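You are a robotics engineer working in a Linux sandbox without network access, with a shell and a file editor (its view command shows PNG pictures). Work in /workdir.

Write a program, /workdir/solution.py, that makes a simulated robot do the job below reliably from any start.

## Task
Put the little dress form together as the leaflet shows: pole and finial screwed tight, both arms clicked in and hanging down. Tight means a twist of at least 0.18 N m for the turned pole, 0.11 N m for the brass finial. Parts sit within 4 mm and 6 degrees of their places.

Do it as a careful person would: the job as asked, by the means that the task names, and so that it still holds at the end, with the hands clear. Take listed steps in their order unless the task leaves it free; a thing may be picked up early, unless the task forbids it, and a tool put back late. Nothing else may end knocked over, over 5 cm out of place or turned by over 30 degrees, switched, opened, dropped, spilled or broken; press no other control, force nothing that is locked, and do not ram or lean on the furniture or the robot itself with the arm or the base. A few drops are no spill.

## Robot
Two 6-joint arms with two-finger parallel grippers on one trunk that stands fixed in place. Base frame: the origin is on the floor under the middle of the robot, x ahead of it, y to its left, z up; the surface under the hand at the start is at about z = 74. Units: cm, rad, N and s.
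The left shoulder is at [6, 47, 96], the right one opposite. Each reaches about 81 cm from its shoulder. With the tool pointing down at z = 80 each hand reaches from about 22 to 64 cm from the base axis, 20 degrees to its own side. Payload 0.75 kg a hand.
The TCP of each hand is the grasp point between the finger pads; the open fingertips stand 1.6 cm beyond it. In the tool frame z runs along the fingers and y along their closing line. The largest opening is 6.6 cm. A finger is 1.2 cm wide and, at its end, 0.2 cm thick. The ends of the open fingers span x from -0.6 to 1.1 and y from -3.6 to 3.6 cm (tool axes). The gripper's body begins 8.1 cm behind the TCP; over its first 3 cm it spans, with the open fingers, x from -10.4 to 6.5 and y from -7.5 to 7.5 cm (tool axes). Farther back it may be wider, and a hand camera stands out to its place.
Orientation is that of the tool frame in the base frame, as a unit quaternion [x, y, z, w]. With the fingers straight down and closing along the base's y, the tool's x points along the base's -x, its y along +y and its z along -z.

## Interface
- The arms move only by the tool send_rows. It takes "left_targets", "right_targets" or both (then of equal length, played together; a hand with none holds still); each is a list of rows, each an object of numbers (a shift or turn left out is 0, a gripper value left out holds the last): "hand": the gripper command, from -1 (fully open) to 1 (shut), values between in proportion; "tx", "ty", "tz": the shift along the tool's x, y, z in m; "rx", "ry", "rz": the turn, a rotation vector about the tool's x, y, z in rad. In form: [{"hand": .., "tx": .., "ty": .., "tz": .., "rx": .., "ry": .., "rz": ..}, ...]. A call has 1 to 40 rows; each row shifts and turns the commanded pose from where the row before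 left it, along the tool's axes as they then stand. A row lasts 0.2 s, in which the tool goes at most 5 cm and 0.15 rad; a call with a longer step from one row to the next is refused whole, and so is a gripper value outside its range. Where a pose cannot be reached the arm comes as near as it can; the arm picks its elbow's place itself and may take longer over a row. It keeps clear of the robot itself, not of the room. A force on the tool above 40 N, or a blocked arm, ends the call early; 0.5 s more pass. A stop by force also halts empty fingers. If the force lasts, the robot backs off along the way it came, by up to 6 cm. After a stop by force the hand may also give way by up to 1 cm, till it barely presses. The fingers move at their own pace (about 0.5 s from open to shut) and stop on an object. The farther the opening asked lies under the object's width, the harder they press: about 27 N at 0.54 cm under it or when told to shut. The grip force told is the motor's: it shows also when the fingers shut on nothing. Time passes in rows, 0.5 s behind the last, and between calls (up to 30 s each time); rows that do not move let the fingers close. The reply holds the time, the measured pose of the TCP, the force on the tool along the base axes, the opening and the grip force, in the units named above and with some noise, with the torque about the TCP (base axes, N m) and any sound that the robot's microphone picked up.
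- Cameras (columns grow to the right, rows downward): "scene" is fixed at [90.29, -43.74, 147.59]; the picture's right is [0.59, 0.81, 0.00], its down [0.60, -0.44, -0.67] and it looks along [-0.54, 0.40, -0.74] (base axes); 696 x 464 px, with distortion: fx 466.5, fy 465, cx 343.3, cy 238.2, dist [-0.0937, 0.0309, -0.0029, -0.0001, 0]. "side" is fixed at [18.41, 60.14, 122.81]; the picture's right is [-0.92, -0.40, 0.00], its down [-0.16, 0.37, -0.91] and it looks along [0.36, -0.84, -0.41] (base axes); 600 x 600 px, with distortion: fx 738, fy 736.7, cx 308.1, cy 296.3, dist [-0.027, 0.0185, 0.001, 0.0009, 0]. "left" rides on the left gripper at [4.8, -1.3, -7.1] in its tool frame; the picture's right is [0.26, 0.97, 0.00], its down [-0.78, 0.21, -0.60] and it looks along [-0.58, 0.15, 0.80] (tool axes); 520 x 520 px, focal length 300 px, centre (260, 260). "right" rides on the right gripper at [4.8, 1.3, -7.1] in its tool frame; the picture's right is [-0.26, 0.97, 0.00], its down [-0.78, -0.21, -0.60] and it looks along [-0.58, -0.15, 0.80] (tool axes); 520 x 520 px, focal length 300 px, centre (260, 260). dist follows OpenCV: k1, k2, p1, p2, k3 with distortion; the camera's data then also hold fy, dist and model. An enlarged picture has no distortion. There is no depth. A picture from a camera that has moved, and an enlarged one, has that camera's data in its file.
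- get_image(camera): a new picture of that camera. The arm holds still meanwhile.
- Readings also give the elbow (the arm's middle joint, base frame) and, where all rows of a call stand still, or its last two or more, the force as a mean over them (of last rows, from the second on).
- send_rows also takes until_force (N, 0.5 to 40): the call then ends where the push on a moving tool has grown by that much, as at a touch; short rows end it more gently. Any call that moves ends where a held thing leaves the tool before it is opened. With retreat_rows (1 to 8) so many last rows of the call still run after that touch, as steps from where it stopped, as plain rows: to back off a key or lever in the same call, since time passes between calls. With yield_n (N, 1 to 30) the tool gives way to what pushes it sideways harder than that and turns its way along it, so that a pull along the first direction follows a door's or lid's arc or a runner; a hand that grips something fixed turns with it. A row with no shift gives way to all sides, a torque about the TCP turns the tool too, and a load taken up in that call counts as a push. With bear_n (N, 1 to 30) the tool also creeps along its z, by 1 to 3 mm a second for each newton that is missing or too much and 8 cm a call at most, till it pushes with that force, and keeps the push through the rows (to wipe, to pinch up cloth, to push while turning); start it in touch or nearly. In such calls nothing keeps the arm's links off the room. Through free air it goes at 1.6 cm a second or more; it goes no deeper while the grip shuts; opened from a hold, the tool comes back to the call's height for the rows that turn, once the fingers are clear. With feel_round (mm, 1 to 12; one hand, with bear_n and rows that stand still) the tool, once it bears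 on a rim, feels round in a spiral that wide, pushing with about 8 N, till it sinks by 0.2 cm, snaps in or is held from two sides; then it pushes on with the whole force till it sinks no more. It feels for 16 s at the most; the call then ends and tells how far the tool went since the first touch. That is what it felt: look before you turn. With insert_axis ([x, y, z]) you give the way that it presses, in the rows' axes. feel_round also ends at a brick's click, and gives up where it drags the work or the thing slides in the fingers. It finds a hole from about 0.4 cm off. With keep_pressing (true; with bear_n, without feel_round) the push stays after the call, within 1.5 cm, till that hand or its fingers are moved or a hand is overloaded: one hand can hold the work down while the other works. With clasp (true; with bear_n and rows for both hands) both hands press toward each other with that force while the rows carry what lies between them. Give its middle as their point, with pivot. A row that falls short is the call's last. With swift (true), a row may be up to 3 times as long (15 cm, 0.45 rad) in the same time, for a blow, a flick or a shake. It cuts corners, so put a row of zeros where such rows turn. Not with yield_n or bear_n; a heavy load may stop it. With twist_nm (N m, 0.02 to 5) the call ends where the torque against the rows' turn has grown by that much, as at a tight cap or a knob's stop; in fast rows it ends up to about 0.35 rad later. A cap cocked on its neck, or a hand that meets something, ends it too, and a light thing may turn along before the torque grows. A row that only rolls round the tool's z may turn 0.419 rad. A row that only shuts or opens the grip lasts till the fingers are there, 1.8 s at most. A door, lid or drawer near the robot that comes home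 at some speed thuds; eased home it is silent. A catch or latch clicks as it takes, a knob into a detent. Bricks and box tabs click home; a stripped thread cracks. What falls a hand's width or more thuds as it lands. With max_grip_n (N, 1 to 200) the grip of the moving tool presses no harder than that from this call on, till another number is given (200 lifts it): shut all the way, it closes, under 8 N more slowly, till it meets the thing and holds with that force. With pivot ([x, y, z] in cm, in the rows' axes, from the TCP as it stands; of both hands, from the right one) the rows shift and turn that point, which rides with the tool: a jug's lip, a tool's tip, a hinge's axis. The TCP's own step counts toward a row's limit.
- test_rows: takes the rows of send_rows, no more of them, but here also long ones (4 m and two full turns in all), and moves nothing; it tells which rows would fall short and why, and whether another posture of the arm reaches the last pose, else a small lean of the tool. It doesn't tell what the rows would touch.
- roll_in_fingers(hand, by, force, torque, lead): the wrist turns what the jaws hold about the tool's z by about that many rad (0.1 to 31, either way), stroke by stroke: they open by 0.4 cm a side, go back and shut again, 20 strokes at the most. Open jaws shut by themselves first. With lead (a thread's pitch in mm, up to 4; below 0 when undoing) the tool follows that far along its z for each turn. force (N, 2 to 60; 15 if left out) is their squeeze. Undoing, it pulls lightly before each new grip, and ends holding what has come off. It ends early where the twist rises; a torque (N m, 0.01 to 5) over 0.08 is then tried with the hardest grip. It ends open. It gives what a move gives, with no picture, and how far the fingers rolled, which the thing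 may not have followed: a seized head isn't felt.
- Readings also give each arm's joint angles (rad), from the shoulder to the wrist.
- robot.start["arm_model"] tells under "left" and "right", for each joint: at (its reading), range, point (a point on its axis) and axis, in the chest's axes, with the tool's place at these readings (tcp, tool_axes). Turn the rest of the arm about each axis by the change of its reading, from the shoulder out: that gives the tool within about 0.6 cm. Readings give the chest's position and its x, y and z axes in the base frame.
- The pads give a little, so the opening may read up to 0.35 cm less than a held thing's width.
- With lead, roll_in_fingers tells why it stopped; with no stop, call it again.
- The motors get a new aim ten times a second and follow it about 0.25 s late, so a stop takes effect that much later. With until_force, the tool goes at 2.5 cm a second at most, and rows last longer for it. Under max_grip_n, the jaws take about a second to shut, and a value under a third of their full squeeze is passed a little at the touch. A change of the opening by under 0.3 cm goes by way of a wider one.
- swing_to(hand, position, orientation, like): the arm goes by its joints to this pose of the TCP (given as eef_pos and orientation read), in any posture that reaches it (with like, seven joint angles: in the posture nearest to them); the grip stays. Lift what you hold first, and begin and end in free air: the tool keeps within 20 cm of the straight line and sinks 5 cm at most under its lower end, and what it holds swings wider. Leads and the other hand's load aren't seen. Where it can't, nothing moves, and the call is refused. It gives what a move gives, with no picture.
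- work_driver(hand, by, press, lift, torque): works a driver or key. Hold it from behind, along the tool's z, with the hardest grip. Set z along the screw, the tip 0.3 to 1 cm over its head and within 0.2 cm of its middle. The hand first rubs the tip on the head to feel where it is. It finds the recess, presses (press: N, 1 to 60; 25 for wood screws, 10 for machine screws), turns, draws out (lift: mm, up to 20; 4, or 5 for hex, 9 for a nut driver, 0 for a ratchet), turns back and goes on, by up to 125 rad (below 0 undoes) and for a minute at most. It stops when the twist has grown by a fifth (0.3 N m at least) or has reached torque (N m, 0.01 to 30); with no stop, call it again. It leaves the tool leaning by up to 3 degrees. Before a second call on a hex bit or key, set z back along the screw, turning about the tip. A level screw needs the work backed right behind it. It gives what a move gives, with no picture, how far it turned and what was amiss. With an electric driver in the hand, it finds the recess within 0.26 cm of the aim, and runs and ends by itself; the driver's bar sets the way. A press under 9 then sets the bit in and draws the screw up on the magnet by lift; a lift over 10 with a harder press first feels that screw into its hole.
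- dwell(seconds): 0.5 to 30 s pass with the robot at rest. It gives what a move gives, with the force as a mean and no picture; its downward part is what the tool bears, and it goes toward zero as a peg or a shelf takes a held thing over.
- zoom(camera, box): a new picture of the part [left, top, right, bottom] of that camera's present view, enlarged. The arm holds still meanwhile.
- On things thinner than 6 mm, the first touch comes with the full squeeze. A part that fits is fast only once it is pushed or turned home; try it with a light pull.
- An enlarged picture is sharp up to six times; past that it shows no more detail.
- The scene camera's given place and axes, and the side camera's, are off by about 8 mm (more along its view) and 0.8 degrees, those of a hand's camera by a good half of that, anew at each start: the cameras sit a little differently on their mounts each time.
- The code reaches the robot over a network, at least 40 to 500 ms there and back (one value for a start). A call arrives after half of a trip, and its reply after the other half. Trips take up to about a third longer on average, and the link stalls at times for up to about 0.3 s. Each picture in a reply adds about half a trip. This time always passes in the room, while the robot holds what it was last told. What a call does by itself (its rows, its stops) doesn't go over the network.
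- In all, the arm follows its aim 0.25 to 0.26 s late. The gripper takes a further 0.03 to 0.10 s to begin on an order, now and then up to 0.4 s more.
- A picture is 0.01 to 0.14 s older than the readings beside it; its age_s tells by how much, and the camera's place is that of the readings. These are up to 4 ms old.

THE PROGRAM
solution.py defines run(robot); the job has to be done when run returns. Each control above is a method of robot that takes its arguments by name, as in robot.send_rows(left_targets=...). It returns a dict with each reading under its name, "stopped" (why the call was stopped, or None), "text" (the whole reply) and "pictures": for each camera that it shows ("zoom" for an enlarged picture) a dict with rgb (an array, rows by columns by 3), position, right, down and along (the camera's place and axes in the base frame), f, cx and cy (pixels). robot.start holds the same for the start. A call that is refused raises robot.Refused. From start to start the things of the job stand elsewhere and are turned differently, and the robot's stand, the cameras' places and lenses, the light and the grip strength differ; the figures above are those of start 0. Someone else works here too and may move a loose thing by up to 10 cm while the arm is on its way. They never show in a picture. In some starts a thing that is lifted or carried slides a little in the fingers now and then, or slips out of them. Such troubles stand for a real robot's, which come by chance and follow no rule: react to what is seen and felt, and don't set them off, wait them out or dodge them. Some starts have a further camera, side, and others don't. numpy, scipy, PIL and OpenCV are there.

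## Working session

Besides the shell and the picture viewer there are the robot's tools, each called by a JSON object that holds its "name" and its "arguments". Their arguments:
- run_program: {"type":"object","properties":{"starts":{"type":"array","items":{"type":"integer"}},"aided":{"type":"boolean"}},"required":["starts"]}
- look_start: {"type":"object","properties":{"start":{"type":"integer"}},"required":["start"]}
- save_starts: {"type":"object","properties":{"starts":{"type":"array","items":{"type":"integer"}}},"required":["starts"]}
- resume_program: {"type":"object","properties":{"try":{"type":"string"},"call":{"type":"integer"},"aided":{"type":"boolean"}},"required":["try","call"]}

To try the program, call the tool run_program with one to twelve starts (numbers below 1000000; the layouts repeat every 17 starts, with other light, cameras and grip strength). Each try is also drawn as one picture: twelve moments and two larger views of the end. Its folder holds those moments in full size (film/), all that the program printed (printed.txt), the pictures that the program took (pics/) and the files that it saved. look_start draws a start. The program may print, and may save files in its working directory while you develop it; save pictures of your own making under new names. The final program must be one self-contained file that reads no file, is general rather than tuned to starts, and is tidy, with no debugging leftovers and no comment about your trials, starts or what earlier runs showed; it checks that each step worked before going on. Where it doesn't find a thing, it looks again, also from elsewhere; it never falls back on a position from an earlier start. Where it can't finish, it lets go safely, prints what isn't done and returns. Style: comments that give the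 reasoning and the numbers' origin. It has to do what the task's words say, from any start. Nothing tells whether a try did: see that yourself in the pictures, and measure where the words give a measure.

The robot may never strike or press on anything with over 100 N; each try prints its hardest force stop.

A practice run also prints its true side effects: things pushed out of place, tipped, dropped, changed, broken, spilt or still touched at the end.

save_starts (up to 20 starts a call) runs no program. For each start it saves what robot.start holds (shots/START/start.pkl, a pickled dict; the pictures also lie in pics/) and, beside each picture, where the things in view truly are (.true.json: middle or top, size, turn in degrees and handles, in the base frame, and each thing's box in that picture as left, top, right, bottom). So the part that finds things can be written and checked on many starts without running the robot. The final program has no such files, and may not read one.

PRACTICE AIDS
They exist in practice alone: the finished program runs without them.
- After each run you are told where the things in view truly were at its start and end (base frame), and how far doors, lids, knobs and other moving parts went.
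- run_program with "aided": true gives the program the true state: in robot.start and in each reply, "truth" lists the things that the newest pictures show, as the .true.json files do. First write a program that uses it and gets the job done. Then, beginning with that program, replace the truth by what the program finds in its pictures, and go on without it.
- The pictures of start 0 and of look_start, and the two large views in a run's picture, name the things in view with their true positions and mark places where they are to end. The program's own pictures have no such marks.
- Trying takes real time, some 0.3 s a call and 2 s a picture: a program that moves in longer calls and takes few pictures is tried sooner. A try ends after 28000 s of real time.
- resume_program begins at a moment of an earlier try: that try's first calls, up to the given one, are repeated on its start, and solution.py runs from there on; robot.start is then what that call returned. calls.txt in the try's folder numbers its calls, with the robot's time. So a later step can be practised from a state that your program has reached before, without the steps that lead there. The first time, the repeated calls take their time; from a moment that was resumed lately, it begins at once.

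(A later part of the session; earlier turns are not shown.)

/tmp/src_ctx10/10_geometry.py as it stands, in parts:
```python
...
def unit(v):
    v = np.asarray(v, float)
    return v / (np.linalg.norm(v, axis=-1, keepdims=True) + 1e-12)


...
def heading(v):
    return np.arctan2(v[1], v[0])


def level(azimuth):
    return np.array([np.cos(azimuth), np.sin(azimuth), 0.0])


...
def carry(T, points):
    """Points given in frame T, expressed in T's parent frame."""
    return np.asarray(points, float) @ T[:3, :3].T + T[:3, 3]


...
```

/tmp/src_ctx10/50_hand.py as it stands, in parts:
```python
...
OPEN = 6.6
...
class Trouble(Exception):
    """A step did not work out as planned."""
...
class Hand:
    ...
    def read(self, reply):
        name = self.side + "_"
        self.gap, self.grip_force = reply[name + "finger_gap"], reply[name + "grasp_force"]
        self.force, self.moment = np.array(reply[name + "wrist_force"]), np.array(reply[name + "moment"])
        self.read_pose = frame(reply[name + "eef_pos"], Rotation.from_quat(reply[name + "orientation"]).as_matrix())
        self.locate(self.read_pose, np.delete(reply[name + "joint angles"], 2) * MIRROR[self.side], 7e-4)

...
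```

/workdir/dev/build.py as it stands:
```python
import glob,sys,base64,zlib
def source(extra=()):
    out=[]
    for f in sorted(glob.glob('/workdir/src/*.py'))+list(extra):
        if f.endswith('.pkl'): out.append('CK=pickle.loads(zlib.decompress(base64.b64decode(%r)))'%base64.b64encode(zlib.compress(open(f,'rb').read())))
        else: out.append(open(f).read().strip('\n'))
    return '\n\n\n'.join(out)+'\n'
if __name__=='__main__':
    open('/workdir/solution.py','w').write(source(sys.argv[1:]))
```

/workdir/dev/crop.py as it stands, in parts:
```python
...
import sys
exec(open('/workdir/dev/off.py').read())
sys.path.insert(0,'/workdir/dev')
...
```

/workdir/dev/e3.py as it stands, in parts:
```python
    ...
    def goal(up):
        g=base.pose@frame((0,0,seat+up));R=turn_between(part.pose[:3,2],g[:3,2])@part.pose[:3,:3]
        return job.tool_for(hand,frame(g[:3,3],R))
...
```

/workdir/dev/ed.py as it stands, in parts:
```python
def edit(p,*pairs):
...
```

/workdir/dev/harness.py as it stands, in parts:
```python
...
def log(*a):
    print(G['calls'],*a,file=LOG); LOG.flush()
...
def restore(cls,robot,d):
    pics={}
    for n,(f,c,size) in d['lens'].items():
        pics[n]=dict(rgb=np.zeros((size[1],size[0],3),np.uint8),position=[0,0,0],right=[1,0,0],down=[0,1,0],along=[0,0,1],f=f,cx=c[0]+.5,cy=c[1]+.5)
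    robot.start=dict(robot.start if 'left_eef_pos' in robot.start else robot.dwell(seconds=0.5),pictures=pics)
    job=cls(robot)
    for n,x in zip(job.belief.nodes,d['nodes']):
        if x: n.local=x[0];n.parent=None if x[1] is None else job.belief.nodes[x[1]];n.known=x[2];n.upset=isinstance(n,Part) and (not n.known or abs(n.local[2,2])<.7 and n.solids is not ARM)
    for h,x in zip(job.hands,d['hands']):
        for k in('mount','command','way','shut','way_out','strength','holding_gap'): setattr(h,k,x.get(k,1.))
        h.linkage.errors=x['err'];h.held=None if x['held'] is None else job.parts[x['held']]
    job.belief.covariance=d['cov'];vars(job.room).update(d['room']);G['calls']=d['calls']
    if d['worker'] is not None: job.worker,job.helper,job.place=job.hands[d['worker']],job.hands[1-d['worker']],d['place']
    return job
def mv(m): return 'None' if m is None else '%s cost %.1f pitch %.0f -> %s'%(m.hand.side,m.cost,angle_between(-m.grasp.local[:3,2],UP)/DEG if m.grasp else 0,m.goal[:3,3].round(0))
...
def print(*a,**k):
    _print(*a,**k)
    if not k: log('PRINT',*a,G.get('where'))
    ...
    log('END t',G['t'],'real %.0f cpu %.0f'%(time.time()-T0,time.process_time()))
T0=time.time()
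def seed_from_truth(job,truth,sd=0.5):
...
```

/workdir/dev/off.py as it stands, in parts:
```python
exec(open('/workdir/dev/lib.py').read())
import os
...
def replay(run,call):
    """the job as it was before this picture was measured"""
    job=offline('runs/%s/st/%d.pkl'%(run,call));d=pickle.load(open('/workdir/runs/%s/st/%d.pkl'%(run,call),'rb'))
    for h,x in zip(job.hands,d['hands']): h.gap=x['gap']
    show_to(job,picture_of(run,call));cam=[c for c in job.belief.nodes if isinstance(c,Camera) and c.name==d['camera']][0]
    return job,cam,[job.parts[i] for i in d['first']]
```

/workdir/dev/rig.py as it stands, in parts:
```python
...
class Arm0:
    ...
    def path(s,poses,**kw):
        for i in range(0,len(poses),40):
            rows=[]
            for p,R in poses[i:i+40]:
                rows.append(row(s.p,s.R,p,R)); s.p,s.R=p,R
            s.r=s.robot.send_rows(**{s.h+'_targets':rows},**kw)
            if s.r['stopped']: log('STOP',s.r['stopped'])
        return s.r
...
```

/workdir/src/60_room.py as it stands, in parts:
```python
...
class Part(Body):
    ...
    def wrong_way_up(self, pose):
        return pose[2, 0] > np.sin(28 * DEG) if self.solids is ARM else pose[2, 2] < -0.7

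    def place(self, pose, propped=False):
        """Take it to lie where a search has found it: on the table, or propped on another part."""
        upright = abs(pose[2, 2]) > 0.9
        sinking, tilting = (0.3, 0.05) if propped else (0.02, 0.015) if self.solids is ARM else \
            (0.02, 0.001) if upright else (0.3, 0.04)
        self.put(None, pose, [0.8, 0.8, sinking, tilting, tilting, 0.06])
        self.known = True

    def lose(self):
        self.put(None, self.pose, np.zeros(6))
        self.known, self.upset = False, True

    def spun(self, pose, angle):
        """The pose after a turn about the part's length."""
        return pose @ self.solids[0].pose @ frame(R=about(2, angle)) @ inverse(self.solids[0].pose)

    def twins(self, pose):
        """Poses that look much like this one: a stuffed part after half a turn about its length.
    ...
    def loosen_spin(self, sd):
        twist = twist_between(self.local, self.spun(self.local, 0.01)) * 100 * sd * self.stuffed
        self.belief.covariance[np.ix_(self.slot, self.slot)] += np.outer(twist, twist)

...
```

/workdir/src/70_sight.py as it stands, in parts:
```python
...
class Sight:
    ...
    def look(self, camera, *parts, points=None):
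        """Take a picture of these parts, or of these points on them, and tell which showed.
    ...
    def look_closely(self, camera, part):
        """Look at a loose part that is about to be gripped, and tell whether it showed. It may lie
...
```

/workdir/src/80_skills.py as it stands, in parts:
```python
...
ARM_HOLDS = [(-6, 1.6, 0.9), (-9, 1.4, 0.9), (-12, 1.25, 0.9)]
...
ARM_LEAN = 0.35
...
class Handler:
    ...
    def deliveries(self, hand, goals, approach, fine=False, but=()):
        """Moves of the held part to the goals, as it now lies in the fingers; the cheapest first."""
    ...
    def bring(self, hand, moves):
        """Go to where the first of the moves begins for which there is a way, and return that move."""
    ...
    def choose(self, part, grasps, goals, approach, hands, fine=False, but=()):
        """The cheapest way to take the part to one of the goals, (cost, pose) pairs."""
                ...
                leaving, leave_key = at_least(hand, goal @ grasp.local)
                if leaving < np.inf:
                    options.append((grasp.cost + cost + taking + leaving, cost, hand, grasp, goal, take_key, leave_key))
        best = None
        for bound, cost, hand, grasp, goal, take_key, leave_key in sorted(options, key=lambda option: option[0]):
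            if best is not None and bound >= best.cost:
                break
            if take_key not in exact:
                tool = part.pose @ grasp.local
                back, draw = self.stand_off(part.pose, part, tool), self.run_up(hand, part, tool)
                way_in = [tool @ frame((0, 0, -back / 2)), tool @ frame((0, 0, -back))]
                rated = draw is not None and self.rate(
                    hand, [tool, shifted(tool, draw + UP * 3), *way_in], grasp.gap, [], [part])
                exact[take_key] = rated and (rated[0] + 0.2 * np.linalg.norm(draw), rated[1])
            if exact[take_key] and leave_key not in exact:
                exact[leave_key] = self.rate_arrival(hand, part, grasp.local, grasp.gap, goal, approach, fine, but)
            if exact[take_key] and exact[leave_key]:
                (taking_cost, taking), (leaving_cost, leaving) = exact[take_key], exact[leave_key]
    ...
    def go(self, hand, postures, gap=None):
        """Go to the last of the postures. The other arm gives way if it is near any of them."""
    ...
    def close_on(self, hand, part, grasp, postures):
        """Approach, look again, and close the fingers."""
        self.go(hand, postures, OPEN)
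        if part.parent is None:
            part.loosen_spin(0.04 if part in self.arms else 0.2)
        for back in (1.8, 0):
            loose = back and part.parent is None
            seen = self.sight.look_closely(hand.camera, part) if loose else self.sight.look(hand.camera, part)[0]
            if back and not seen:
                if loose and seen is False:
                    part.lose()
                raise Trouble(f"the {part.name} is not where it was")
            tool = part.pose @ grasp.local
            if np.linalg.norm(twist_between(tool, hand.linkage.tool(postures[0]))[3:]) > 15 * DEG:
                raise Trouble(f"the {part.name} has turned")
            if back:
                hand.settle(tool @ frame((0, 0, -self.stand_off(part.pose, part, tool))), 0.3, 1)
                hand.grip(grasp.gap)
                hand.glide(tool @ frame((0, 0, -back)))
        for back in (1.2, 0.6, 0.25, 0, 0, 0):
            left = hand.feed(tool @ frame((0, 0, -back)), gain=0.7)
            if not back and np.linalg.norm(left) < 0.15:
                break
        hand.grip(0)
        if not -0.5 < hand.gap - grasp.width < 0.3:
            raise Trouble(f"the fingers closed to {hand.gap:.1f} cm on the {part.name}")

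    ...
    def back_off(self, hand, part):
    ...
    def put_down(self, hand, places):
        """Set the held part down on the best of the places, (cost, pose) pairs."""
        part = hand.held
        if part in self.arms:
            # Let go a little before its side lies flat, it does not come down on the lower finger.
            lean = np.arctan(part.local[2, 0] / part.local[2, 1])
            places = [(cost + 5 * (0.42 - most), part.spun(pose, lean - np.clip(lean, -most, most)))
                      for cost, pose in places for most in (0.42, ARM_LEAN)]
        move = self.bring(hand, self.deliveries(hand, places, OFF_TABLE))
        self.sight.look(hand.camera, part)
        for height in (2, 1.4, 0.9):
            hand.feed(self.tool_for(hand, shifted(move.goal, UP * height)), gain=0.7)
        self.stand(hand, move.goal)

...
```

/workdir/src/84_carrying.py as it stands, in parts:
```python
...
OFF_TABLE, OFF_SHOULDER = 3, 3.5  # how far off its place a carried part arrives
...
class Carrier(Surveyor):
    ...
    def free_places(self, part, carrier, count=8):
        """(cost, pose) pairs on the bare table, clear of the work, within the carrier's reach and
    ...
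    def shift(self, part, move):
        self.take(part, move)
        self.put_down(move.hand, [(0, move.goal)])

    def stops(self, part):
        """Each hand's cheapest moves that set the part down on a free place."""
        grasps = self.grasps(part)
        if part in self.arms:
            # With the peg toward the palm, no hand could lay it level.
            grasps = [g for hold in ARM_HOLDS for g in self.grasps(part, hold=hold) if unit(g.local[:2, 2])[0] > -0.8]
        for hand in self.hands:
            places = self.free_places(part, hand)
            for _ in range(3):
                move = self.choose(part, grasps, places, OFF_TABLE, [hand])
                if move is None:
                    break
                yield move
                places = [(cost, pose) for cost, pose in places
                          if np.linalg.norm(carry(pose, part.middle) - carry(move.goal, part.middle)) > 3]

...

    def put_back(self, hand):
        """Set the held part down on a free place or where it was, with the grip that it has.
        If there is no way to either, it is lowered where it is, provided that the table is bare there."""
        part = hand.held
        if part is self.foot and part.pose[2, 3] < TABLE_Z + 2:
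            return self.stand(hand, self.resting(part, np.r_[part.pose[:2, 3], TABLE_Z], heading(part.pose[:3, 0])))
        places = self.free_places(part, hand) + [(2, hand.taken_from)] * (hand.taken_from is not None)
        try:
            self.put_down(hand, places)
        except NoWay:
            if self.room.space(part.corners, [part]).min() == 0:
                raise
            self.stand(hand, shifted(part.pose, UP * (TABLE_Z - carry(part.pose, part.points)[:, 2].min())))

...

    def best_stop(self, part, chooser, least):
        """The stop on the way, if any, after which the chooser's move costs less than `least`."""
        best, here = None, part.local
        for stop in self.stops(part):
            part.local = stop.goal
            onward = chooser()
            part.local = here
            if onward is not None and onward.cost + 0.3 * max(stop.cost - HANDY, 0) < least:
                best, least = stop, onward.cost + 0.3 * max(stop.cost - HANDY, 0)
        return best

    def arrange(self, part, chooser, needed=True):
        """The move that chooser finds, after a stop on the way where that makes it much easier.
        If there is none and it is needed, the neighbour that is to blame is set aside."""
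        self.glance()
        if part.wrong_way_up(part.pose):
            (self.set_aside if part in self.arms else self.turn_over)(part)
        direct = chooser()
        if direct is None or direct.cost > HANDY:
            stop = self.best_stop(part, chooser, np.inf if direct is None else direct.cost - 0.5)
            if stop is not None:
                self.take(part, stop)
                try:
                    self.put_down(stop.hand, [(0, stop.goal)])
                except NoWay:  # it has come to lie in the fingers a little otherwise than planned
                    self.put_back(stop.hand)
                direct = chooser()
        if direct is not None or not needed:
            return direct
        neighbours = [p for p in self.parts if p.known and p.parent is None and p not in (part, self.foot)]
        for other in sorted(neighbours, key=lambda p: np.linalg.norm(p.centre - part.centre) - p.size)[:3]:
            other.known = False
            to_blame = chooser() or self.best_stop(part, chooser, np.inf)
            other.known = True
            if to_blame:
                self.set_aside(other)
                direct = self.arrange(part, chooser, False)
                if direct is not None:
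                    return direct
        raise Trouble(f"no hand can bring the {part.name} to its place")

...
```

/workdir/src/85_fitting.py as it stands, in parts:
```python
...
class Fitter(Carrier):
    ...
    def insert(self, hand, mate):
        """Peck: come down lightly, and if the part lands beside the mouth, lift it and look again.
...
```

```bash
cd /workdir; python3 - <<'EOF'
import glob,re,collections
rows=[]
for f in sorted(glob.glob('runs/04[3-8]_*/log.txt')):
    L=open(f).read().split('\n');name=None
    for i,l in enumerate(L):
        m=re.search(r'>> take (\w+) (\w+)',l)
        if m: name=m.group(2);n=0;j=i
        if name and ' feed ' in l:
            # previous look lines
            k=i-1;looks=[]
            while re.match(r'\d+ v\d+_',L[k]): looks.append(L[k]);k-=1
            k=i
            while k<len(L)-1 and ' grip1 ' not in L[k]: k+=1
            bad='PRINT' in L[k+1]
            best=[(float(a),float(b),float(c)) for x in looks for a,b,c in re.findall(name+r' (\d\.\d+)/(\d+)/(\d\.\d)',x)]
            ok=any(a>=.62 and b<=35 for a,b,c in best)
            rows.append((name,ok,bad,f,L[i-1][:110]))
            name=None
print(len(rows),collections.Counter((r[1],r[2]) for r in rows))
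for r in rows:
    if not r[1] or r[2]: print(r)
EOF
sed -n '/def look_closely/,/def viewpoints/p' src/70_sight.py
```

```text
463 Counter({(True, False): 460, (True, True): 2, (False, True): 1})
('cap', True, True, 'runs/043_start85/log.txt', '383 v383_left f1258 cap 0.97/2/1.0')
('cap', False, True, 'runs/048_start130/log.txt', '52 v052_left f1290 cap 0.02/0/1.0')
('arm', True, True, 'runs/048_start143/log.txt', '631 v631_right f460 arm 0.91/1/1.0, arm 0.96/0/0.1')
    def look_closely(self, camera, part):
        """Look at a loose part that is about to be gripped, and tell whether it showed. It may lie
        as its twin; if it matches poorly, it may have been nudged, or be propped up after a fall.
        A match that is clearly better puts the belief right."""
        centre, about_centre = part.centre, shifted(part.pose, -part.centre)
        seen, view = self.look(camera, part)[0], self.newest
        believed, poses = self.fit(view, part).support, [part.pose]
        if believed >= 0.82 and (part.heavy or len(part.twins(part.pose)) == 1):
            return seen
        searches = [Search(view, self.room.screens(camera, self.room.parts))]
        if believed < 0.82:
            poses += [frame(centre, about(2, yaw)) @ about_centre for yaw in (-0.08, 0.08)]
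            poses += [self.refined(part, pose, searches * 2) for pose in poses if part.upset]
        least = believed + 0.6 * self.judge(part, part.pose, searches)[2] + 0.1
        for _, support, tint, pose in self.rank(part, poses, searches, 0.4):
            if support > 0.76 and support + 0.6 * tint > least:
                part.place(pose, part.upset)
                return self.measure(view, part)
        return seen

    def viewpoints(self, hand, target, distances, rolls=(0,)):
```

```bash
cd /workdir; python3 - <<'EOF'
import sys; sys.path.insert(0,'/workdir/dev')
from ed import edit
edit('src/80_skills.py',
 (('        self.go(hand, postures, OPEN)\n        if part.parent is None:','            tool = part.pose @ grasp.local\n            if np.linalg.norm(twist_between'),
  '''        self.go(hand, postures, OPEN)
        loose = part.parent is None
        if loose:
            part.loosen_spin(0.04 if part in self.arms else 0.2)
        for back in (1.8, 0):
            seen = self.sight.look_closely(hand.camera, part) if loose and back else self.sight.look(hand.camera, part)[0]
            if loose and seen is False:
                part.lose()
            if not part.known or back and not seen:
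                if not back:
                    self.back_off(hand, part)
                raise Trouble(f"the {part.name} is not where it was")
'''),
 ('''            seen = self.sight.look_closely(hand.camera, part) if loose and back else self.sight.look(hand.camera, part)[0]
''','''            closely = loose and back
            seen = self.sight.look_closely(hand.camera, part) if closely else self.sight.look(hand.camera, part)[0]
'''),
 (('            lean = np.arctan(part.local[2, 0]','        move = self.bring(hand, self.deliveries(hand, places, OFF_TABLE))'),
  '''            leans = [np.angle(complex(*-pose[2, :2]) / complex(*part.local[2, :2])) for _, pose in places]
            places = [(cost + 5 * (0.42 - most), part.spun(pose, lean - np.clip(lean, -most, most)))
                      for (cost, pose), lean in zip(places, leans) for most in (0.42, ARM_LEAN)]
'''))
edit('src/84_carrying.py',
 (('    def stops(self, part):','    def put_back(self, hand):'),
  '''    def stops(self, part, peg_up=False):
        """Each hand's cheapest moves that set the part down on a free place."""
        grasps = self.grasps(part)
        if part in self.arms:
            # With the peg toward the palm, no hand could lay it level.
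            grasps = [grasp for hold in ARM_HOLDS for grasp in self.grasps(part, hold=hold)
                      if peg_up or unit(grasp.local[:2, 2])[0] > -0.8]
        for hand in self.hands:
            places = self.free_places(part, hand)
            if peg_up:
                # The next grip leans away from the peg, and a hand reaches best with its fingers outward.
                places = [(cost, twin) for cost, pose in places for twin in part.twins(pose)
                          if part.wrong_way_up(twin) and twin[:3, 0] @ level(heading(twin[:3, 3] - hand.shoulder)) > -0.1]
            for _ in range(3):
                move = self.choose(part, grasps, places, OFF_TABLE, [hand])
                if move is None:
                    break
                yield move
                places = [(cost, pose) for cost, pose in places
                          if np.linalg.norm(carry(pose, part.middle) - carry(move.goal, part.middle)) > 3]

    def cheapest_stop(self, part):
        return min(self.stops(part), key=lambda move: move.cost, default=None)

    def set_aside(self, part):
        move = self.cheapest_stop(part)
        if move is None:
            raise Trouble(f"there is no place for the {part.name}")
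        self.shift(part, move)

    def roll_level(self, arm):
        """Lay a padded arm level that has its peg up. If no hand can lean the right way where it
        lies, it first goes, still peg up, to where one can."""
        if self.cheapest_stop(arm) is None:
            stop = self.best_stop(arm, lambda: self.cheapest_stop(arm), peg_up=True)
            if stop is None:
                return
            self.shift(arm, stop)
        if arm.wrong_way_up(arm.pose):
            self.set_aside(arm)

'''),
 ('''    def best_stop(self, part, chooser, least):''','''    def best_stop(self, part, chooser, least=np.inf, peg_up=False):'''),
 ('''        for stop in self.stops(part):
            part.local''','''        for stop in self.stops(part, peg_up):
            part.local'''),
 ('(self.set_aside if part in self.arms else self.turn_over)(part)','(self.roll_level if part in self.arms else self.turn_over)(part)'),
 ('self.best_stop(part, chooser, np.inf)\n','self.best_stop(part, chooser)\n'),
 ('''                places = [(cost, twin) for cost, pose in places for twin in part.twins(pose)
                          if part.wrong_way_up(twin) and twin[:3, 0] @ level(heading(twin[:3, 3] - hand.shoulder)) > -0.1]
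''','''                places = [(cost, twin) for cost, pose in places for twin in part.twins(pose) if part.wrong_way_up(twin)
                          and twin[:3, 0] @ level(heading(twin[:3, 3] - hand.shoulder)) > -0.1]
'''))
EOF
awk 'length>120{print FILENAME":"FNR":"$0}' src/*.py
cat > /tmp/t32.py <<'EOF'
exec(open('/workdir/dev/off.py').read())
job,cam,first=replay('048_start141',101)
a=[a for a in job.arms if a.wrong_way_up(a.pose)][0];a.upset=True
t=time.time()
print('direct',mv(job.cheapest_stop(a)))
for s in job.stops(a,True):
    here=a.local;a.local=s.goal;o=job.cheapest_stop(a);a.local=here
    print(mv(s),s.goal[:3,0].round(2),'onward',mv(o))
print(time.time()-t)
EOF
python3 /tmp/t32.py
```

```text
direct None
right cost 1.6 pitch 94 -> [ 42. -15.  76.] [-0.09  0.49  0.87] onward right cost 2.2 pitch 93 -> [ 51. -18.  75.]
right cost 2.1 pitch 84 -> [ 46. -13.  76.] [-0.09  0.49  0.87] onward right cost 2.4 pitch 83 -> [ 51. -18.  75.]
right cost 3.6 pitch 74 -> [ 50. -15.  76.] [-0.09  0.49  0.87] onward right cost 3.6 pitch 83 -> [ 51. -18.  75.]
5.1472063064575195
```

```bash
cd /workdir; sed -i 's/and n.solids is not ARM)$/and n.solids is not ARM or n.solids is ARM and n.local[2,0]>.4)/' dev/harness.py; grep -c "n.local\[2,0\]>.4" dev/harness.py; ls runs/048_start141/st | sort -n | tail -22 | tr '\n' ' '; python3 dev/build.py runs/048_start141/st/100.pkl dev/harness.py; sed -i "s/^T0=time.time()$/T0=time.time();G['stop']=2/" solution.py; grep -n "G\['stop'\]" solution.py; sed -n 99,101p runs/048_start141/calls.txt
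```

```text
1
83.pkl 93.pkl 94.pkl 96.pkl 99.pkl 100.pkl 101.pkl 109.pkl 110.pkl 112.pkl 113.pkl 114.pkl 122.pkl 123.pkl 125.pkl 126.pkl 127.pkl 135.pkl 136.pkl 138.pkl 139.pkl 140.pkl 3141:T0=time.time();G['stop']=2
99 238.8 s get_image
100 239.3 s zoom
101 239.5 s get_image
```

{"name": "resume_program", "arguments": {"try": "runs/048_start141", "call": 100}}

```text
start 141: the program crashed; ended at 239 s after 0 calls; force stops 0; side effects: none; picture: runs/049_start141/film.png
truly, at the start (base frame, cm): iron foot middle [46.5, 2.9, 76.0], turned -92.0 degrees; pin dish middle [29.8, 9.8, 74.7], turned 158.0 degrees; brass collar middle [33.5, 1.5, 74.7], turned -173.0 degrees; linen torso middle [33.7, -9.2, 85.0], turned -82.0 degrees; neck cap middle [60.4, 11.6, 74.5], turned -128.0 degrees; padded arm middle [53.6, -13.6, 74.9], turned -16.0 degrees; padded arm middle [49.1, -6.1, 74.9], turned -180.0 degrees; turned pole middle [47.0, 16.6, 80.3], turned -96.0 degrees; brass finial middle [41.6, 13.7, 75.8], turned -114.0 degrees; full bobbin middle [50.5, 29.7, 74.6], turned -90.0 degrees; full bobbin middle [50.5, 35.0, 74.6], turned -90.0 degrees; cotton reel middle [56.5, 29.7, 76.2], turned -90.0 degrees; satin ribbon reel middle [52.0, -44.2, 77.1], turned 155.0 degrees; cotton reel middle [56.5, 35.0, 76.2], turned -90.0 degrees; full bobbin middle [50.5, 40.3, 74.6], turned -90.0 degrees
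truly, at the end (base frame, cm): iron foot middle [46.5, 2.9, 76.0], turned -92.0 degrees; pin dish middle [39.6, 25.3, 74.7], turned 174.0 degrees; brass collar middle [33.5, 1.5, 74.7], turned -173.0 degrees; linen torso middle [33.7, -9.2, 85.0], turned -82.0 degrees; neck cap middle [60.4, 11.6, 74.5], turned -128.0 degrees; padded arm middle [52.1, -14.0, 75.4], turned 25.0 degrees; padded arm middle [49.1, -6.1, 74.9], turned -180.0 degrees; turned pole middle [47.0, 16.6, 80.3], turned -96.0 degrees; brass finial middle [41.6, 13.7, 75.8], turned -114.0 degrees; satin ribbon reel middle [52.0, -44.2, 77.1], turned 155.0 degrees; satin ribbon reel middle [62.0, -44.2, 77.1], turned 155.0 degrees; satin ribbon reel middle [52.0, -48.6, 77.1], turned 155.0 degrees; satin ribbon reel middle [62.0, -48.6, 77.1], turned 155.0 degrees; satin ribbon reel middle [52.0, -53.0, 77.1], turned 154.0 degrees; reel rest middle [52.0, -53.0, 75.0], turned -90.0 degrees; satin ribbon reel middle [62.0, -53.0, 77.1], turned 154.0 degrees
EfBHwB8BfwT8EfInlbnqPjFc94nhuk8M1/2Q4aE+MfG6H0w88FCfmHjgoT4x8dofEz85cHPdJ+CPgD8C/gj4I+CPgD8C/gj4I+TPrZmr8iHLdZ8YrvvEcN0nhut+yPBQn5h43Q8mHnioT0y84mLipwHXdYd8BfIVyFcgX4F8BfIVyFcg38Rtmav+OcdwXV/DdX0N1/U1XNcxw0P1NfG6jiYeeChfyEsgL4G8BPISyEsgL4G8hPKa49af5bouhuu6GK7rYrj2f45bfzZe6wedAjoFdAroFNApoFNAZ2KuW2eWaz8N134arv00XPs2F3SCHgE9AnoE9AjpmefeN8u1D4ZrHwzXPhiu9vVgXw/29WBfD/YVuL/A/QXuH8B9AvJnfuY6JnDzEuDFwAuA5wMfCjwBOnNJP3D9PMFw/TzBcP08wXD9PMHwScD18wTD9fMEw/XzBMP18wTDdf8brvsQ/PfA/yzPA54LPAG81Yf4BMQnIR7yygWeB3wo8HzgBcBHAC8EXgS8GHgJ8DHAS4GXAZ8AfCLwScAnAy8HXgG8EngVcPXcTKDuAnUXqLtA3QXqLlB3gboL1F2g7gJ1F6i7QN0F6i5Qd4G6C9RdoO4CdReou0DdBeoegA8B+BCADwH4EIAPAfgQgA8B+BCADwH4EIAPiQVu7gHvNHdLzwQf+2JX3vZ+pCuvgPgKiLdzNzefDjwJ3HNzAZ7QOu3czR2v9du5m5tPBD4J+GTg5cArgFcCrwI+BXg18KnAbwY+Dbiuu527ubmuu527OXmo7nbu5o4HHqq7nbu5+VDg+cALgI8AXgi8CHgx8BLgY4CXAi8Drs+Fnbu5uT4Xdu7m5vpc2Lmbm+tzYedubq7PhZ27ubk+F3bu5ub6XNi5m5vrc2Hnbm6u+9/O3dzxuv/t3M0dD+dCNLfzLDfXedk5lJOH9Ng5lJvPhPsoLqBTQGenuZube26u/RfIVyBfgXw7zd3c8TMgHrj2TcC3TnM3N9f1tXMlN9f9aedK7njdD3au5I7XfWLnSu74GRAPPOQb+CPgj4A/Av4I+CPgj4A/Av4I+CPgj5A/dq7k5rpP7FzJzXU/2LmSO173g50rueN1P9i5kjse8g2dLzt3c3PdJ+CPgD8C/gj4I+CPgD8C/gj4I+SPnbu5ue4TO4dyc90ndg7l5KE+sXModzzwUJ/YOVRXH+zczc113SFfgXwF8hXIVyBfgXwF8hXIt9Pczc11fe18ys11fe18yslD9bXzKXc88FC+kJdAXgJ5CeQlkJdAXgJ5CeVl51luruti51luruti51lOHqqLnWd11Q86BXQK6BTQKaBTQKeAzk5zNzfXfto5l5trP+2cy8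lDOkGPgB4BPQJ6hPTYuZKbax/sfMrNtQ927taFe7CvB/t6sK8H+wrcX+D+AvcP4D4B+WPnbm5eArwYeAHwfOBDgSdAZy7pB66fJ9jnsW6unyfY57Furp8n2Oexbq6fJ9jnsW6unyfYuZub6z4E/z3wv9Pczc1zgSeAt/oQn4D4JMRDXrnA84APJX+AFwAfAbwQeBHwYuAlwMcALwVeBnwC8InAJwGfDLwceAXwSuBVwNVzM4G6C9RdoO4CdReou0DdBeouUHeBugvUXaDuAnUXqLtA3QXqLlB3gboL1F2g7gJ1F6h7AD4E4EMAPgTgQwA+BOBDAD4E4EMAPgTgQwA+dJq7dT0vYd7x+R9LahvqHL/NWZ96dmv6VxyXTLS/4tjU795mxy851rSmEn1h9dOrtwVdxYo1R7NizdGsWHNU61rUHKpUdy+9VV/QfOUVa45mxZqjWX1Qcqw5ohVrjmbFmqNZseZoVqw5mhVrjmbFmqNZseZoVqw5mhVrjmbFmqNZseZoVqw5mnUtaP4wiI41R7NizdGsWHM0K9YczYo1R7NizdGsa0Fzb+ttX7HmaNaHUHOnfdSXfUHz+xXXy5q7c8WaY829qLnbRceao9EchfJYcySae0ZyX9Tc1yT3qN5Yc6w51tzrkmPNseZYc+9q7n7JseaINPe46FhzrDnWHGuONV+rmjuz8PfdSV7htj2tGb//AW78QQXirXvgxj0puudWXxQda45mxZqjWX1Qch/W3Nsq3t+6Ws3pTw8b1FBXu3RFXaPjA8SuT+VsbV4xZPuMHS9OWpU3vGC+N/rl/TdWTx3gmdfvFBXWH7tpZPb1yR8/13Rs3oTs6xvHDqt4vt+5pHm9v+V8Q9X4kYF5vffRB+5+e35xNv6Rff33v/SnMdnXjz+0vaB606ey8WMX/PxfwejSoF35hqbrNq5tuKuuoTmVaBq4rr52qetD0Prfl84gP52w+R8nzf98JQs6PkHtuqW1q+saaptXtDQNXLayoXF98zeaN5T9D23ePSM=')))
       ^^^^^^
NameError: name 'pickle' is not defined. Did you mean: 'pick'? Or did you forget to import 'pickle'?
```

```bash
cd /workdir; python3 dev/build.py dev/harness.py runs/048_start141/st/100.pkl; sed -i "s/^T0=time.time()$/T0=time.time();G['stop']=2/" solution.py; python3 -m py_compile solution.py
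```

```text
(no output)
```

{"name": "resume_program", "arguments": {"try": "runs/048_start141", "call": 100}}

```text
start 141: the program ran to its end; ended at 386 s after 97 calls; force stops 0; side effects: none; picture: runs/050_start141/film.png
truly, at the start (base frame, cm): iron foot middle [46.5, 2.9, 76.0], turned -92.0 degrees; pin dish middle [29.8, 9.8, 74.7], turned 158.0 degrees; brass collar middle [33.5, 1.5, 74.7], turned -173.0 degrees; linen torso middle [33.7, -9.2, 85.0], turned -82.0 degrees; neck cap middle [60.4, 11.6, 74.5], turned -128.0 degrees; padded arm middle [53.6, -13.6, 74.9], turned -16.0 degrees; padded arm middle [49.1, -6.1, 74.9], turned -180.0 degrees; turned pole middle [47.0, 16.6, 80.3], turned -96.0 degrees; brass finial middle [41.6, 13.7, 75.8], turned -114.0 degrees; full bobbin middle [50.5, 29.7, 74.6], turned -90.0 degrees; full bobbin middle [50.5, 35.0, 74.6], turned -90.0 degrees; cotton reel middle [56.5, 29.7, 76.2], turned -90.0 degrees; satin ribbon reel middle [52.0, -44.2, 77.1], turned 155.0 degrees; cotton reel middle [56.5, 35.0, 76.2], turned -90.0 degrees; full bobbin middle [50.5, 40.3, 74.6], turned -90.0 degrees
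truly, at the end (base frame, cm): iron foot middle [32.9, 13.4, 76.0], turned -30.0 degrees; pin dish middle [39.6, 25.3, 74.7], turned 174.0 degrees; brass collar middle [33.5, 1.5, 74.7], turned -173.0 degrees; linen torso middle [33.7, -9.2, 85.0], turned -82.0 degrees; neck cap middle [60.4, 11.6, 74.5], turned -128.0 degrees; padded arm middle [43.5, -17.0, 74.9], turned -171.0 degrees; padded arm middle [49.1, -6.1, 74.9], turned -180.0 degrees; turned pole middle [47.0, 16.6, 80.3], turned -96.0 degrees; brass finial middle [41.6, 13.7, 75.8], turned -114.0 degrees; satin ribbon reel middle [52.0, -44.2, 77.1], turned 155.0 degrees; full bobbin middle [50.5, 29.7, 74.6], turned -90.0 degrees; full bobbin middle [50.5, 35.0, 74.6], turned -90.0 degrees; satin ribbon reel middle [62.0, -44.2, 77.1], turned 155.0 degrees; cotton reel middle [56.5, 29.7, 76.2], turned -90.0 degrees; satin ribbon reel middle [62.0, -48.6, 77.1], turned 155.0 degrees; cotton reel middle [56.5, 35.0, 76.2], turned -90.0 degrees
```

```bash
cd /workdir; grep -E ">> (take|put_down|let_go|arrange)|PRINT|est-true|SPIN|END" runs/050_start141/log.txt | cut -c1-190
```

```text
102 >> take padded arm right cost 1.6 pitch 94 -> [ 42. -15.  76.]
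116 >> put_down right 
127 >> let_go right    
130 >> take padded arm right cost 2.2 pitch 93 -> [ 51. -18.  75.]
132 v132_right f300 arm 0.85/1/0.4, SPIN -0.2, arm 0.91/0/0.8 d[0.1  0.1  0.05]
146 >> put_down right 
159 >> let_go right    
162 v162_right f365 torso 0.95/1/0.1, arm 0.86/0/0.4, SPIN -0.2, arm 0.91/0/0.7 d[-0.2  -0.   -0.03], SPIN -0.2, arm 0.91/0/0.7 d[-0.2  -0.   -0.03]
162 >> arrange padded arm   right cost 0.9 pitch 89 -> [ 31.   9. 100.] cpu 11.1
164 v164_side f720 foot 0.91/0/1.0, dish 0.91/0/1.0, torso 0.90/5/1.0 d[-0.03  0.08  0.07], collar 0.93/0/1.0, cap 1.00/0/1.0, pole 0.92/0/1.0, finial 0.90/0/1.0, arm 0.80/0/1.0, SPIN -0.4, 
164 >> arrange padded arm   None cpu 2.4
166 >> arrange iron foot  left cost 1.4 pitch 30 -> [33. 13. 74.] cpu 1.8
166 >> take iron foot left cost 1.4 pitch 30 -> [33. 13. 74.]
181 >> put_down left 
192 >> let_go left    
196 END t 385.8 real 179 cpu 17
```

```bash
cd /workdir; cat src/82_survey.py; sed -n '/def find_propped/,/def look_closely/p' src/70_sight.py; cat dev/drops.py | head -60
```

```text
# ---------------------------------------------------------------------------------------------
# Surveying: finding the parts, and learning the arms' errors from the same pictures
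# ---------------------------------------------------------------------------------------------
LAID_OUT = grid(BENCH[0] + [5, 12], BENCH[1] - [7, 12], 4)  # where a fixed camera is zoomed to


class Surveyor(Handler):
    def view_from(self, hand, target, distance, swing=0.0, elevation=65, roll=0.0):
        """A wide view of the table round target, from the hand's own side; a list of one or none."""
        target, other = np.r_[target[:2], TABLE_Z + 1], self.room.other(hand)
        if not other.shut:
            self.park(other)
        dislike = from_about(heading(hand.shoulder - target) + swing, elevation * DEG)
        low = [part for part in self.parts if part is not self.torso or np.linalg.norm(part.pose[:3, 3] - target) < 7]
        if hand.shut or not self.sight.aim(hand, target, distance, dislike, (roll,), low):
            return []
        return [self.sight.scan(hand.camera)]

    def wide_views(self):
        """Views of the whole bench, each from another place."""
        for hand in self.hands:
            if not hand.shut:
                self.park(hand)
        for camera in self.sight.fixed:
            yield self.sight.scan(camera, LAID_OUT)
        for x, swing, elevation, distance in ((41, 0, 65, 40), (50, 0.8, 50, 32), (34, -0.8, 75, 30)):
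            for hand in self.hands:
                for y in np.sign(hand.shoulder[1]) * np.array([17, -10]):
                    yield from self.view_from(hand, (x, y), distance, swing, elevation)

    def calibration_views(self, hand):
        """Rolled both ways and from three sides: that tells the joints' offsets apart."""
        middle = np.mean([p.centre for p in self.parts if p.known and not p.stuffed], 0)
        middle[1] += 4 * np.sign(hand.shoulder[1])
        for view in ((26, 0, 65, 1.3), (24, 0.7, 40), (24, -0.7, 40), (26, 0, 65, -1.3), (28, 0, 25)):
            yield from self.view_from(hand, middle, *view)

    def back_on_seat(self, part, searches):
        """Whether the views show a lost part on its seat after all. It is then taken to be there."""
        mates = [self.socket(1), self.socket(-1)] if part in self.arms else [self.mates.get(part)]
        for mate in mates if part.upset else ():
            if mate and mate.base.known and mate.base in self.stack():
                seat = mate.base.pose @ shifted(mate.seat, mate.out * mate.loose / 2)
                if not any(arm.known and np.linalg.norm(arm.pose[:3, 3] - seat[:3, 3]) < 1 for arm in self.arms):
                    for search in searches:
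                        search.refresh()
                    evidence, support, tint, _ = self.sight.judge(part, seat, searches)
                    if evidence > 0.8 and support > 0.72 and tint > 0.3:
                        part.put(mate.base, seat, [0.15, 0.15, 0.3, 0.05, 0.02, 0.02])
                        part.known = True
                        return True
        return False

    def gather(self, parts, searches, views, least=0):
        """Take views till these parts are found."""
        while True:
            for part in parts if len(searches) >= least else ():
                if not (part.known or self.back_on_seat(part, searches) or self.sight.find(part, searches[::-1])):
                    if part.upset and len(searches) >= 6:
                        self.sight.find_propped(part, searches[::-1][:10])
            missing = [part.name for part in parts if not part.known]
            if not missing:
                return
            search = next(views, None)
            if search is None:
                raise Trouble(f"the {missing[0]} is nowhere to be seen")
            searches.append(search)

    def anchored(self, views):
        """Views are tied to each other by the parts that nothing else resembles."""
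        for search in views:
            for part in (self.foot, self.dish, self.pole):
                if not part.known and self.sight.find(part, [search], 0.7):
                    self.belief.loosen(part.slot, [3, 3, 0, 0, 0, 0])
                    fit = Fit(search.view, part.solids, part.pose, FOUND_PRIOR, search.robot_screens())
                    self.sight.take_in(search.view, part, fit)
                    search.seen[part] = True
            if any(search.seen.values()):
                yield search

    def survey(self):
        for hand in self.hands:
            higher = self.room.raised(hand, hand.joints, TABLE_Z + 32 - hand.pose[2, 3])
            if hand.pose[2, 3] < TABLE_Z + 30 and higher is not None:
                hand.travel([higher])
        searches, views = [], self.anchored(self.wide_views())
        standing = sorted((p for p in self.parts if p not in self.arms), key=lambda p: -p.girth)
        self.gather(standing, searches, views, len(self.sight.fixed) + 4)
        close = [search for hand in self.hands[::-1] for search in self.calibration_views(hand)]
        # The padded arms stand out little from the table, so they wait for all these views.
        searches[:0] = close
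        self.gather(self.arms, searches, views)
        for arm in self.arms:
            self.check_side(arm)
        self.room.map_table(searches)

    def check_side(self, part):
        """Look down on a part from close by: that shows on which side a padded arm has its peg,
        and which way up a flat part lies."""
        hand = min(self.hands, key=lambda h: (h.shut, np.linalg.norm(h.shoulder - part.centre)))
        for search in self.view_from(hand, part.pose[:3, 3], 20, 0, 80 if part in self.arms else 60):
            if self.sight.find(part, [search], 0.7, sweep=False):
                self.sight.measure(search.view, part)

    def glance(self):
        """Look round if the fixed cameras miss a loose part in its place."""
        seen = [self.sight.measure_all(self.sight.snap(camera, LAID_OUT, 2)) for camera in self.sight.fixed]
        if any(p.parent is None and {verdicts.get(p) for verdicts in seen} - {None} == {False} for p in self.parts):
            self.look_round()

    def look_round(self):
        """See that the loose parts are still in their places, and search for those that are not."""
        loose = sorted((p for p in self.parts if p.parent is None), key=lambda p: -p.girth)
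        searches, views = [], (search for search in self.wide_views() if any(search.seen.values()))
        for search in views:
            searches.append(search)
            verdicts = {p: [s.seen.get(p) for s in searches] for p in loose if p.known}
            if len(searches) >= 3 and all(v.count(True) + v.count(False) for v in verdicts.values()):
                break
        for part in loose:
            if part.known and not any(search.seen.get(part) for search in searches):
                part.lose()
        lost = [part for part in loose if not part.known]
        self.gather(lost, searches, itertools.chain(views, self.wide_views()))
        for part in lost:
            if part.parent is None and len(part.twins(part.pose)) > 1 and not part.heavy:
                self.check_side(part)
    def find_propped(self, part, searches):
        """Search the newest view for a part that has come to rest on another. That leaves its
        distance open, so each guess is also tried nearer to the camera, and fitted freely to all views."""
        eye, poses = searches[0].view.eye, []
        alike = [p for p in self.room.parts if p.stuffed or p.solids[0].colour == part.solids[0].colour]
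        for guess in distinct(list(self.suggestions(part, searches[0], part.leanings(), alike)), 3):
            ray = eye - carry(guess, part.middle)
            poses += [self.refined(part, shifted(guess, ray * lift / ray[2]), searches) for lift in (0, 1.2, 2.4)]
        return self.accept(part, [pose for pose in poses if self.fits_in(part, pose)], searches, 2.4, True)

    def refined(self, part, pose, searches):
        """The pose after fits to one view after the other. The views disagree by as much as FOUND_PRIOR."""
        prior, screens = PROPPED_PRIOR, self.room.part_screens([part])
        for search in searches * 2:
            fit = Fit(search.view, part.solids, pose, prior + FOUND_PRIOR / 4, search.robot_screens() + screens)
            if fit.share > 0.4 and fit.count >= 15 and fit.support > 0.6:
                information = fit.information @ np.linalg.inv(np.eye(6) + FOUND_PRIOR / 4 @ fit.information)
                prior = np.linalg.inv(np.linalg.inv(prior) + information)
                pose = nudged(pose, prior @ information @ fit.twist)
        return pose

    def rank(self, part, poses, searches, evidence):
        """The best verdict on these poses and their twins, as a list of one or none. Twins are
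        made anew from each round's best fits, so that all start from the same outline. A part is
        less likely to lie the wrong way up."""
        for keep in (3, 2, 1):
            twins = distinct([(-i, twin) for i, pose in enumerate(poses) for twin in part.twins(pose)], 30, 0.3)
            verdicts = [v for v in (self.judge(part, pose, searches) for pose in twins) if v[0] >= evidence]
            verdicts = sorted(verdicts, key=lambda v: 0.06 * part.wrong_way_up(v[3]) - v[1] - 0.6 * v[2])[:keep]
            poses = [v[3] for v in verdicts]
        return verdicts

    def look_closely(self, camera, part):
_send2=Hand.send
def dropping(s,rows,**k):
    D=G.get('drops',{});names=[f.name for f in traceback.extract_stack()]
    if s.held is not None and s.held.name.split()[-1] in D and len(rows)>12 and 'go' in names and ('put_down' not in names or s.held.name=='iron foot'):
        n=int(D.pop(s.held.name.split()[-1])*(len(rows)-6))
        log('DROP',s.held.name,'row',n,'of',len(rows))
        r=_send2(s,rows[:n]+[dict(rows[n],hand=max(1-2*(s.gap+1.2)/OPEN,-1)),rows[n+1],{},{},{}]+[{'hand':1.0},{},{}],**k)
        return dict(r,stopped='the held thing left the tool (test)')
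    return _send2(s,rows,**k)
Hand.send=dropping
_main=main
def main(robot):
    if robot.start.get('t',1)==0:
        globals().pop('CK',None)
        key=min(DROPS,key=lambda p:np.linalg.norm(np.subtract(p,robot.start['left_eef_pos'])))
        G['drops']=dict(DROPS[key]) if np.linalg.norm(np.subtract(key,robot.start['left_eef_pos']))<.05 else {};log('DROPS',G['drops'])
    _main(robot)
```

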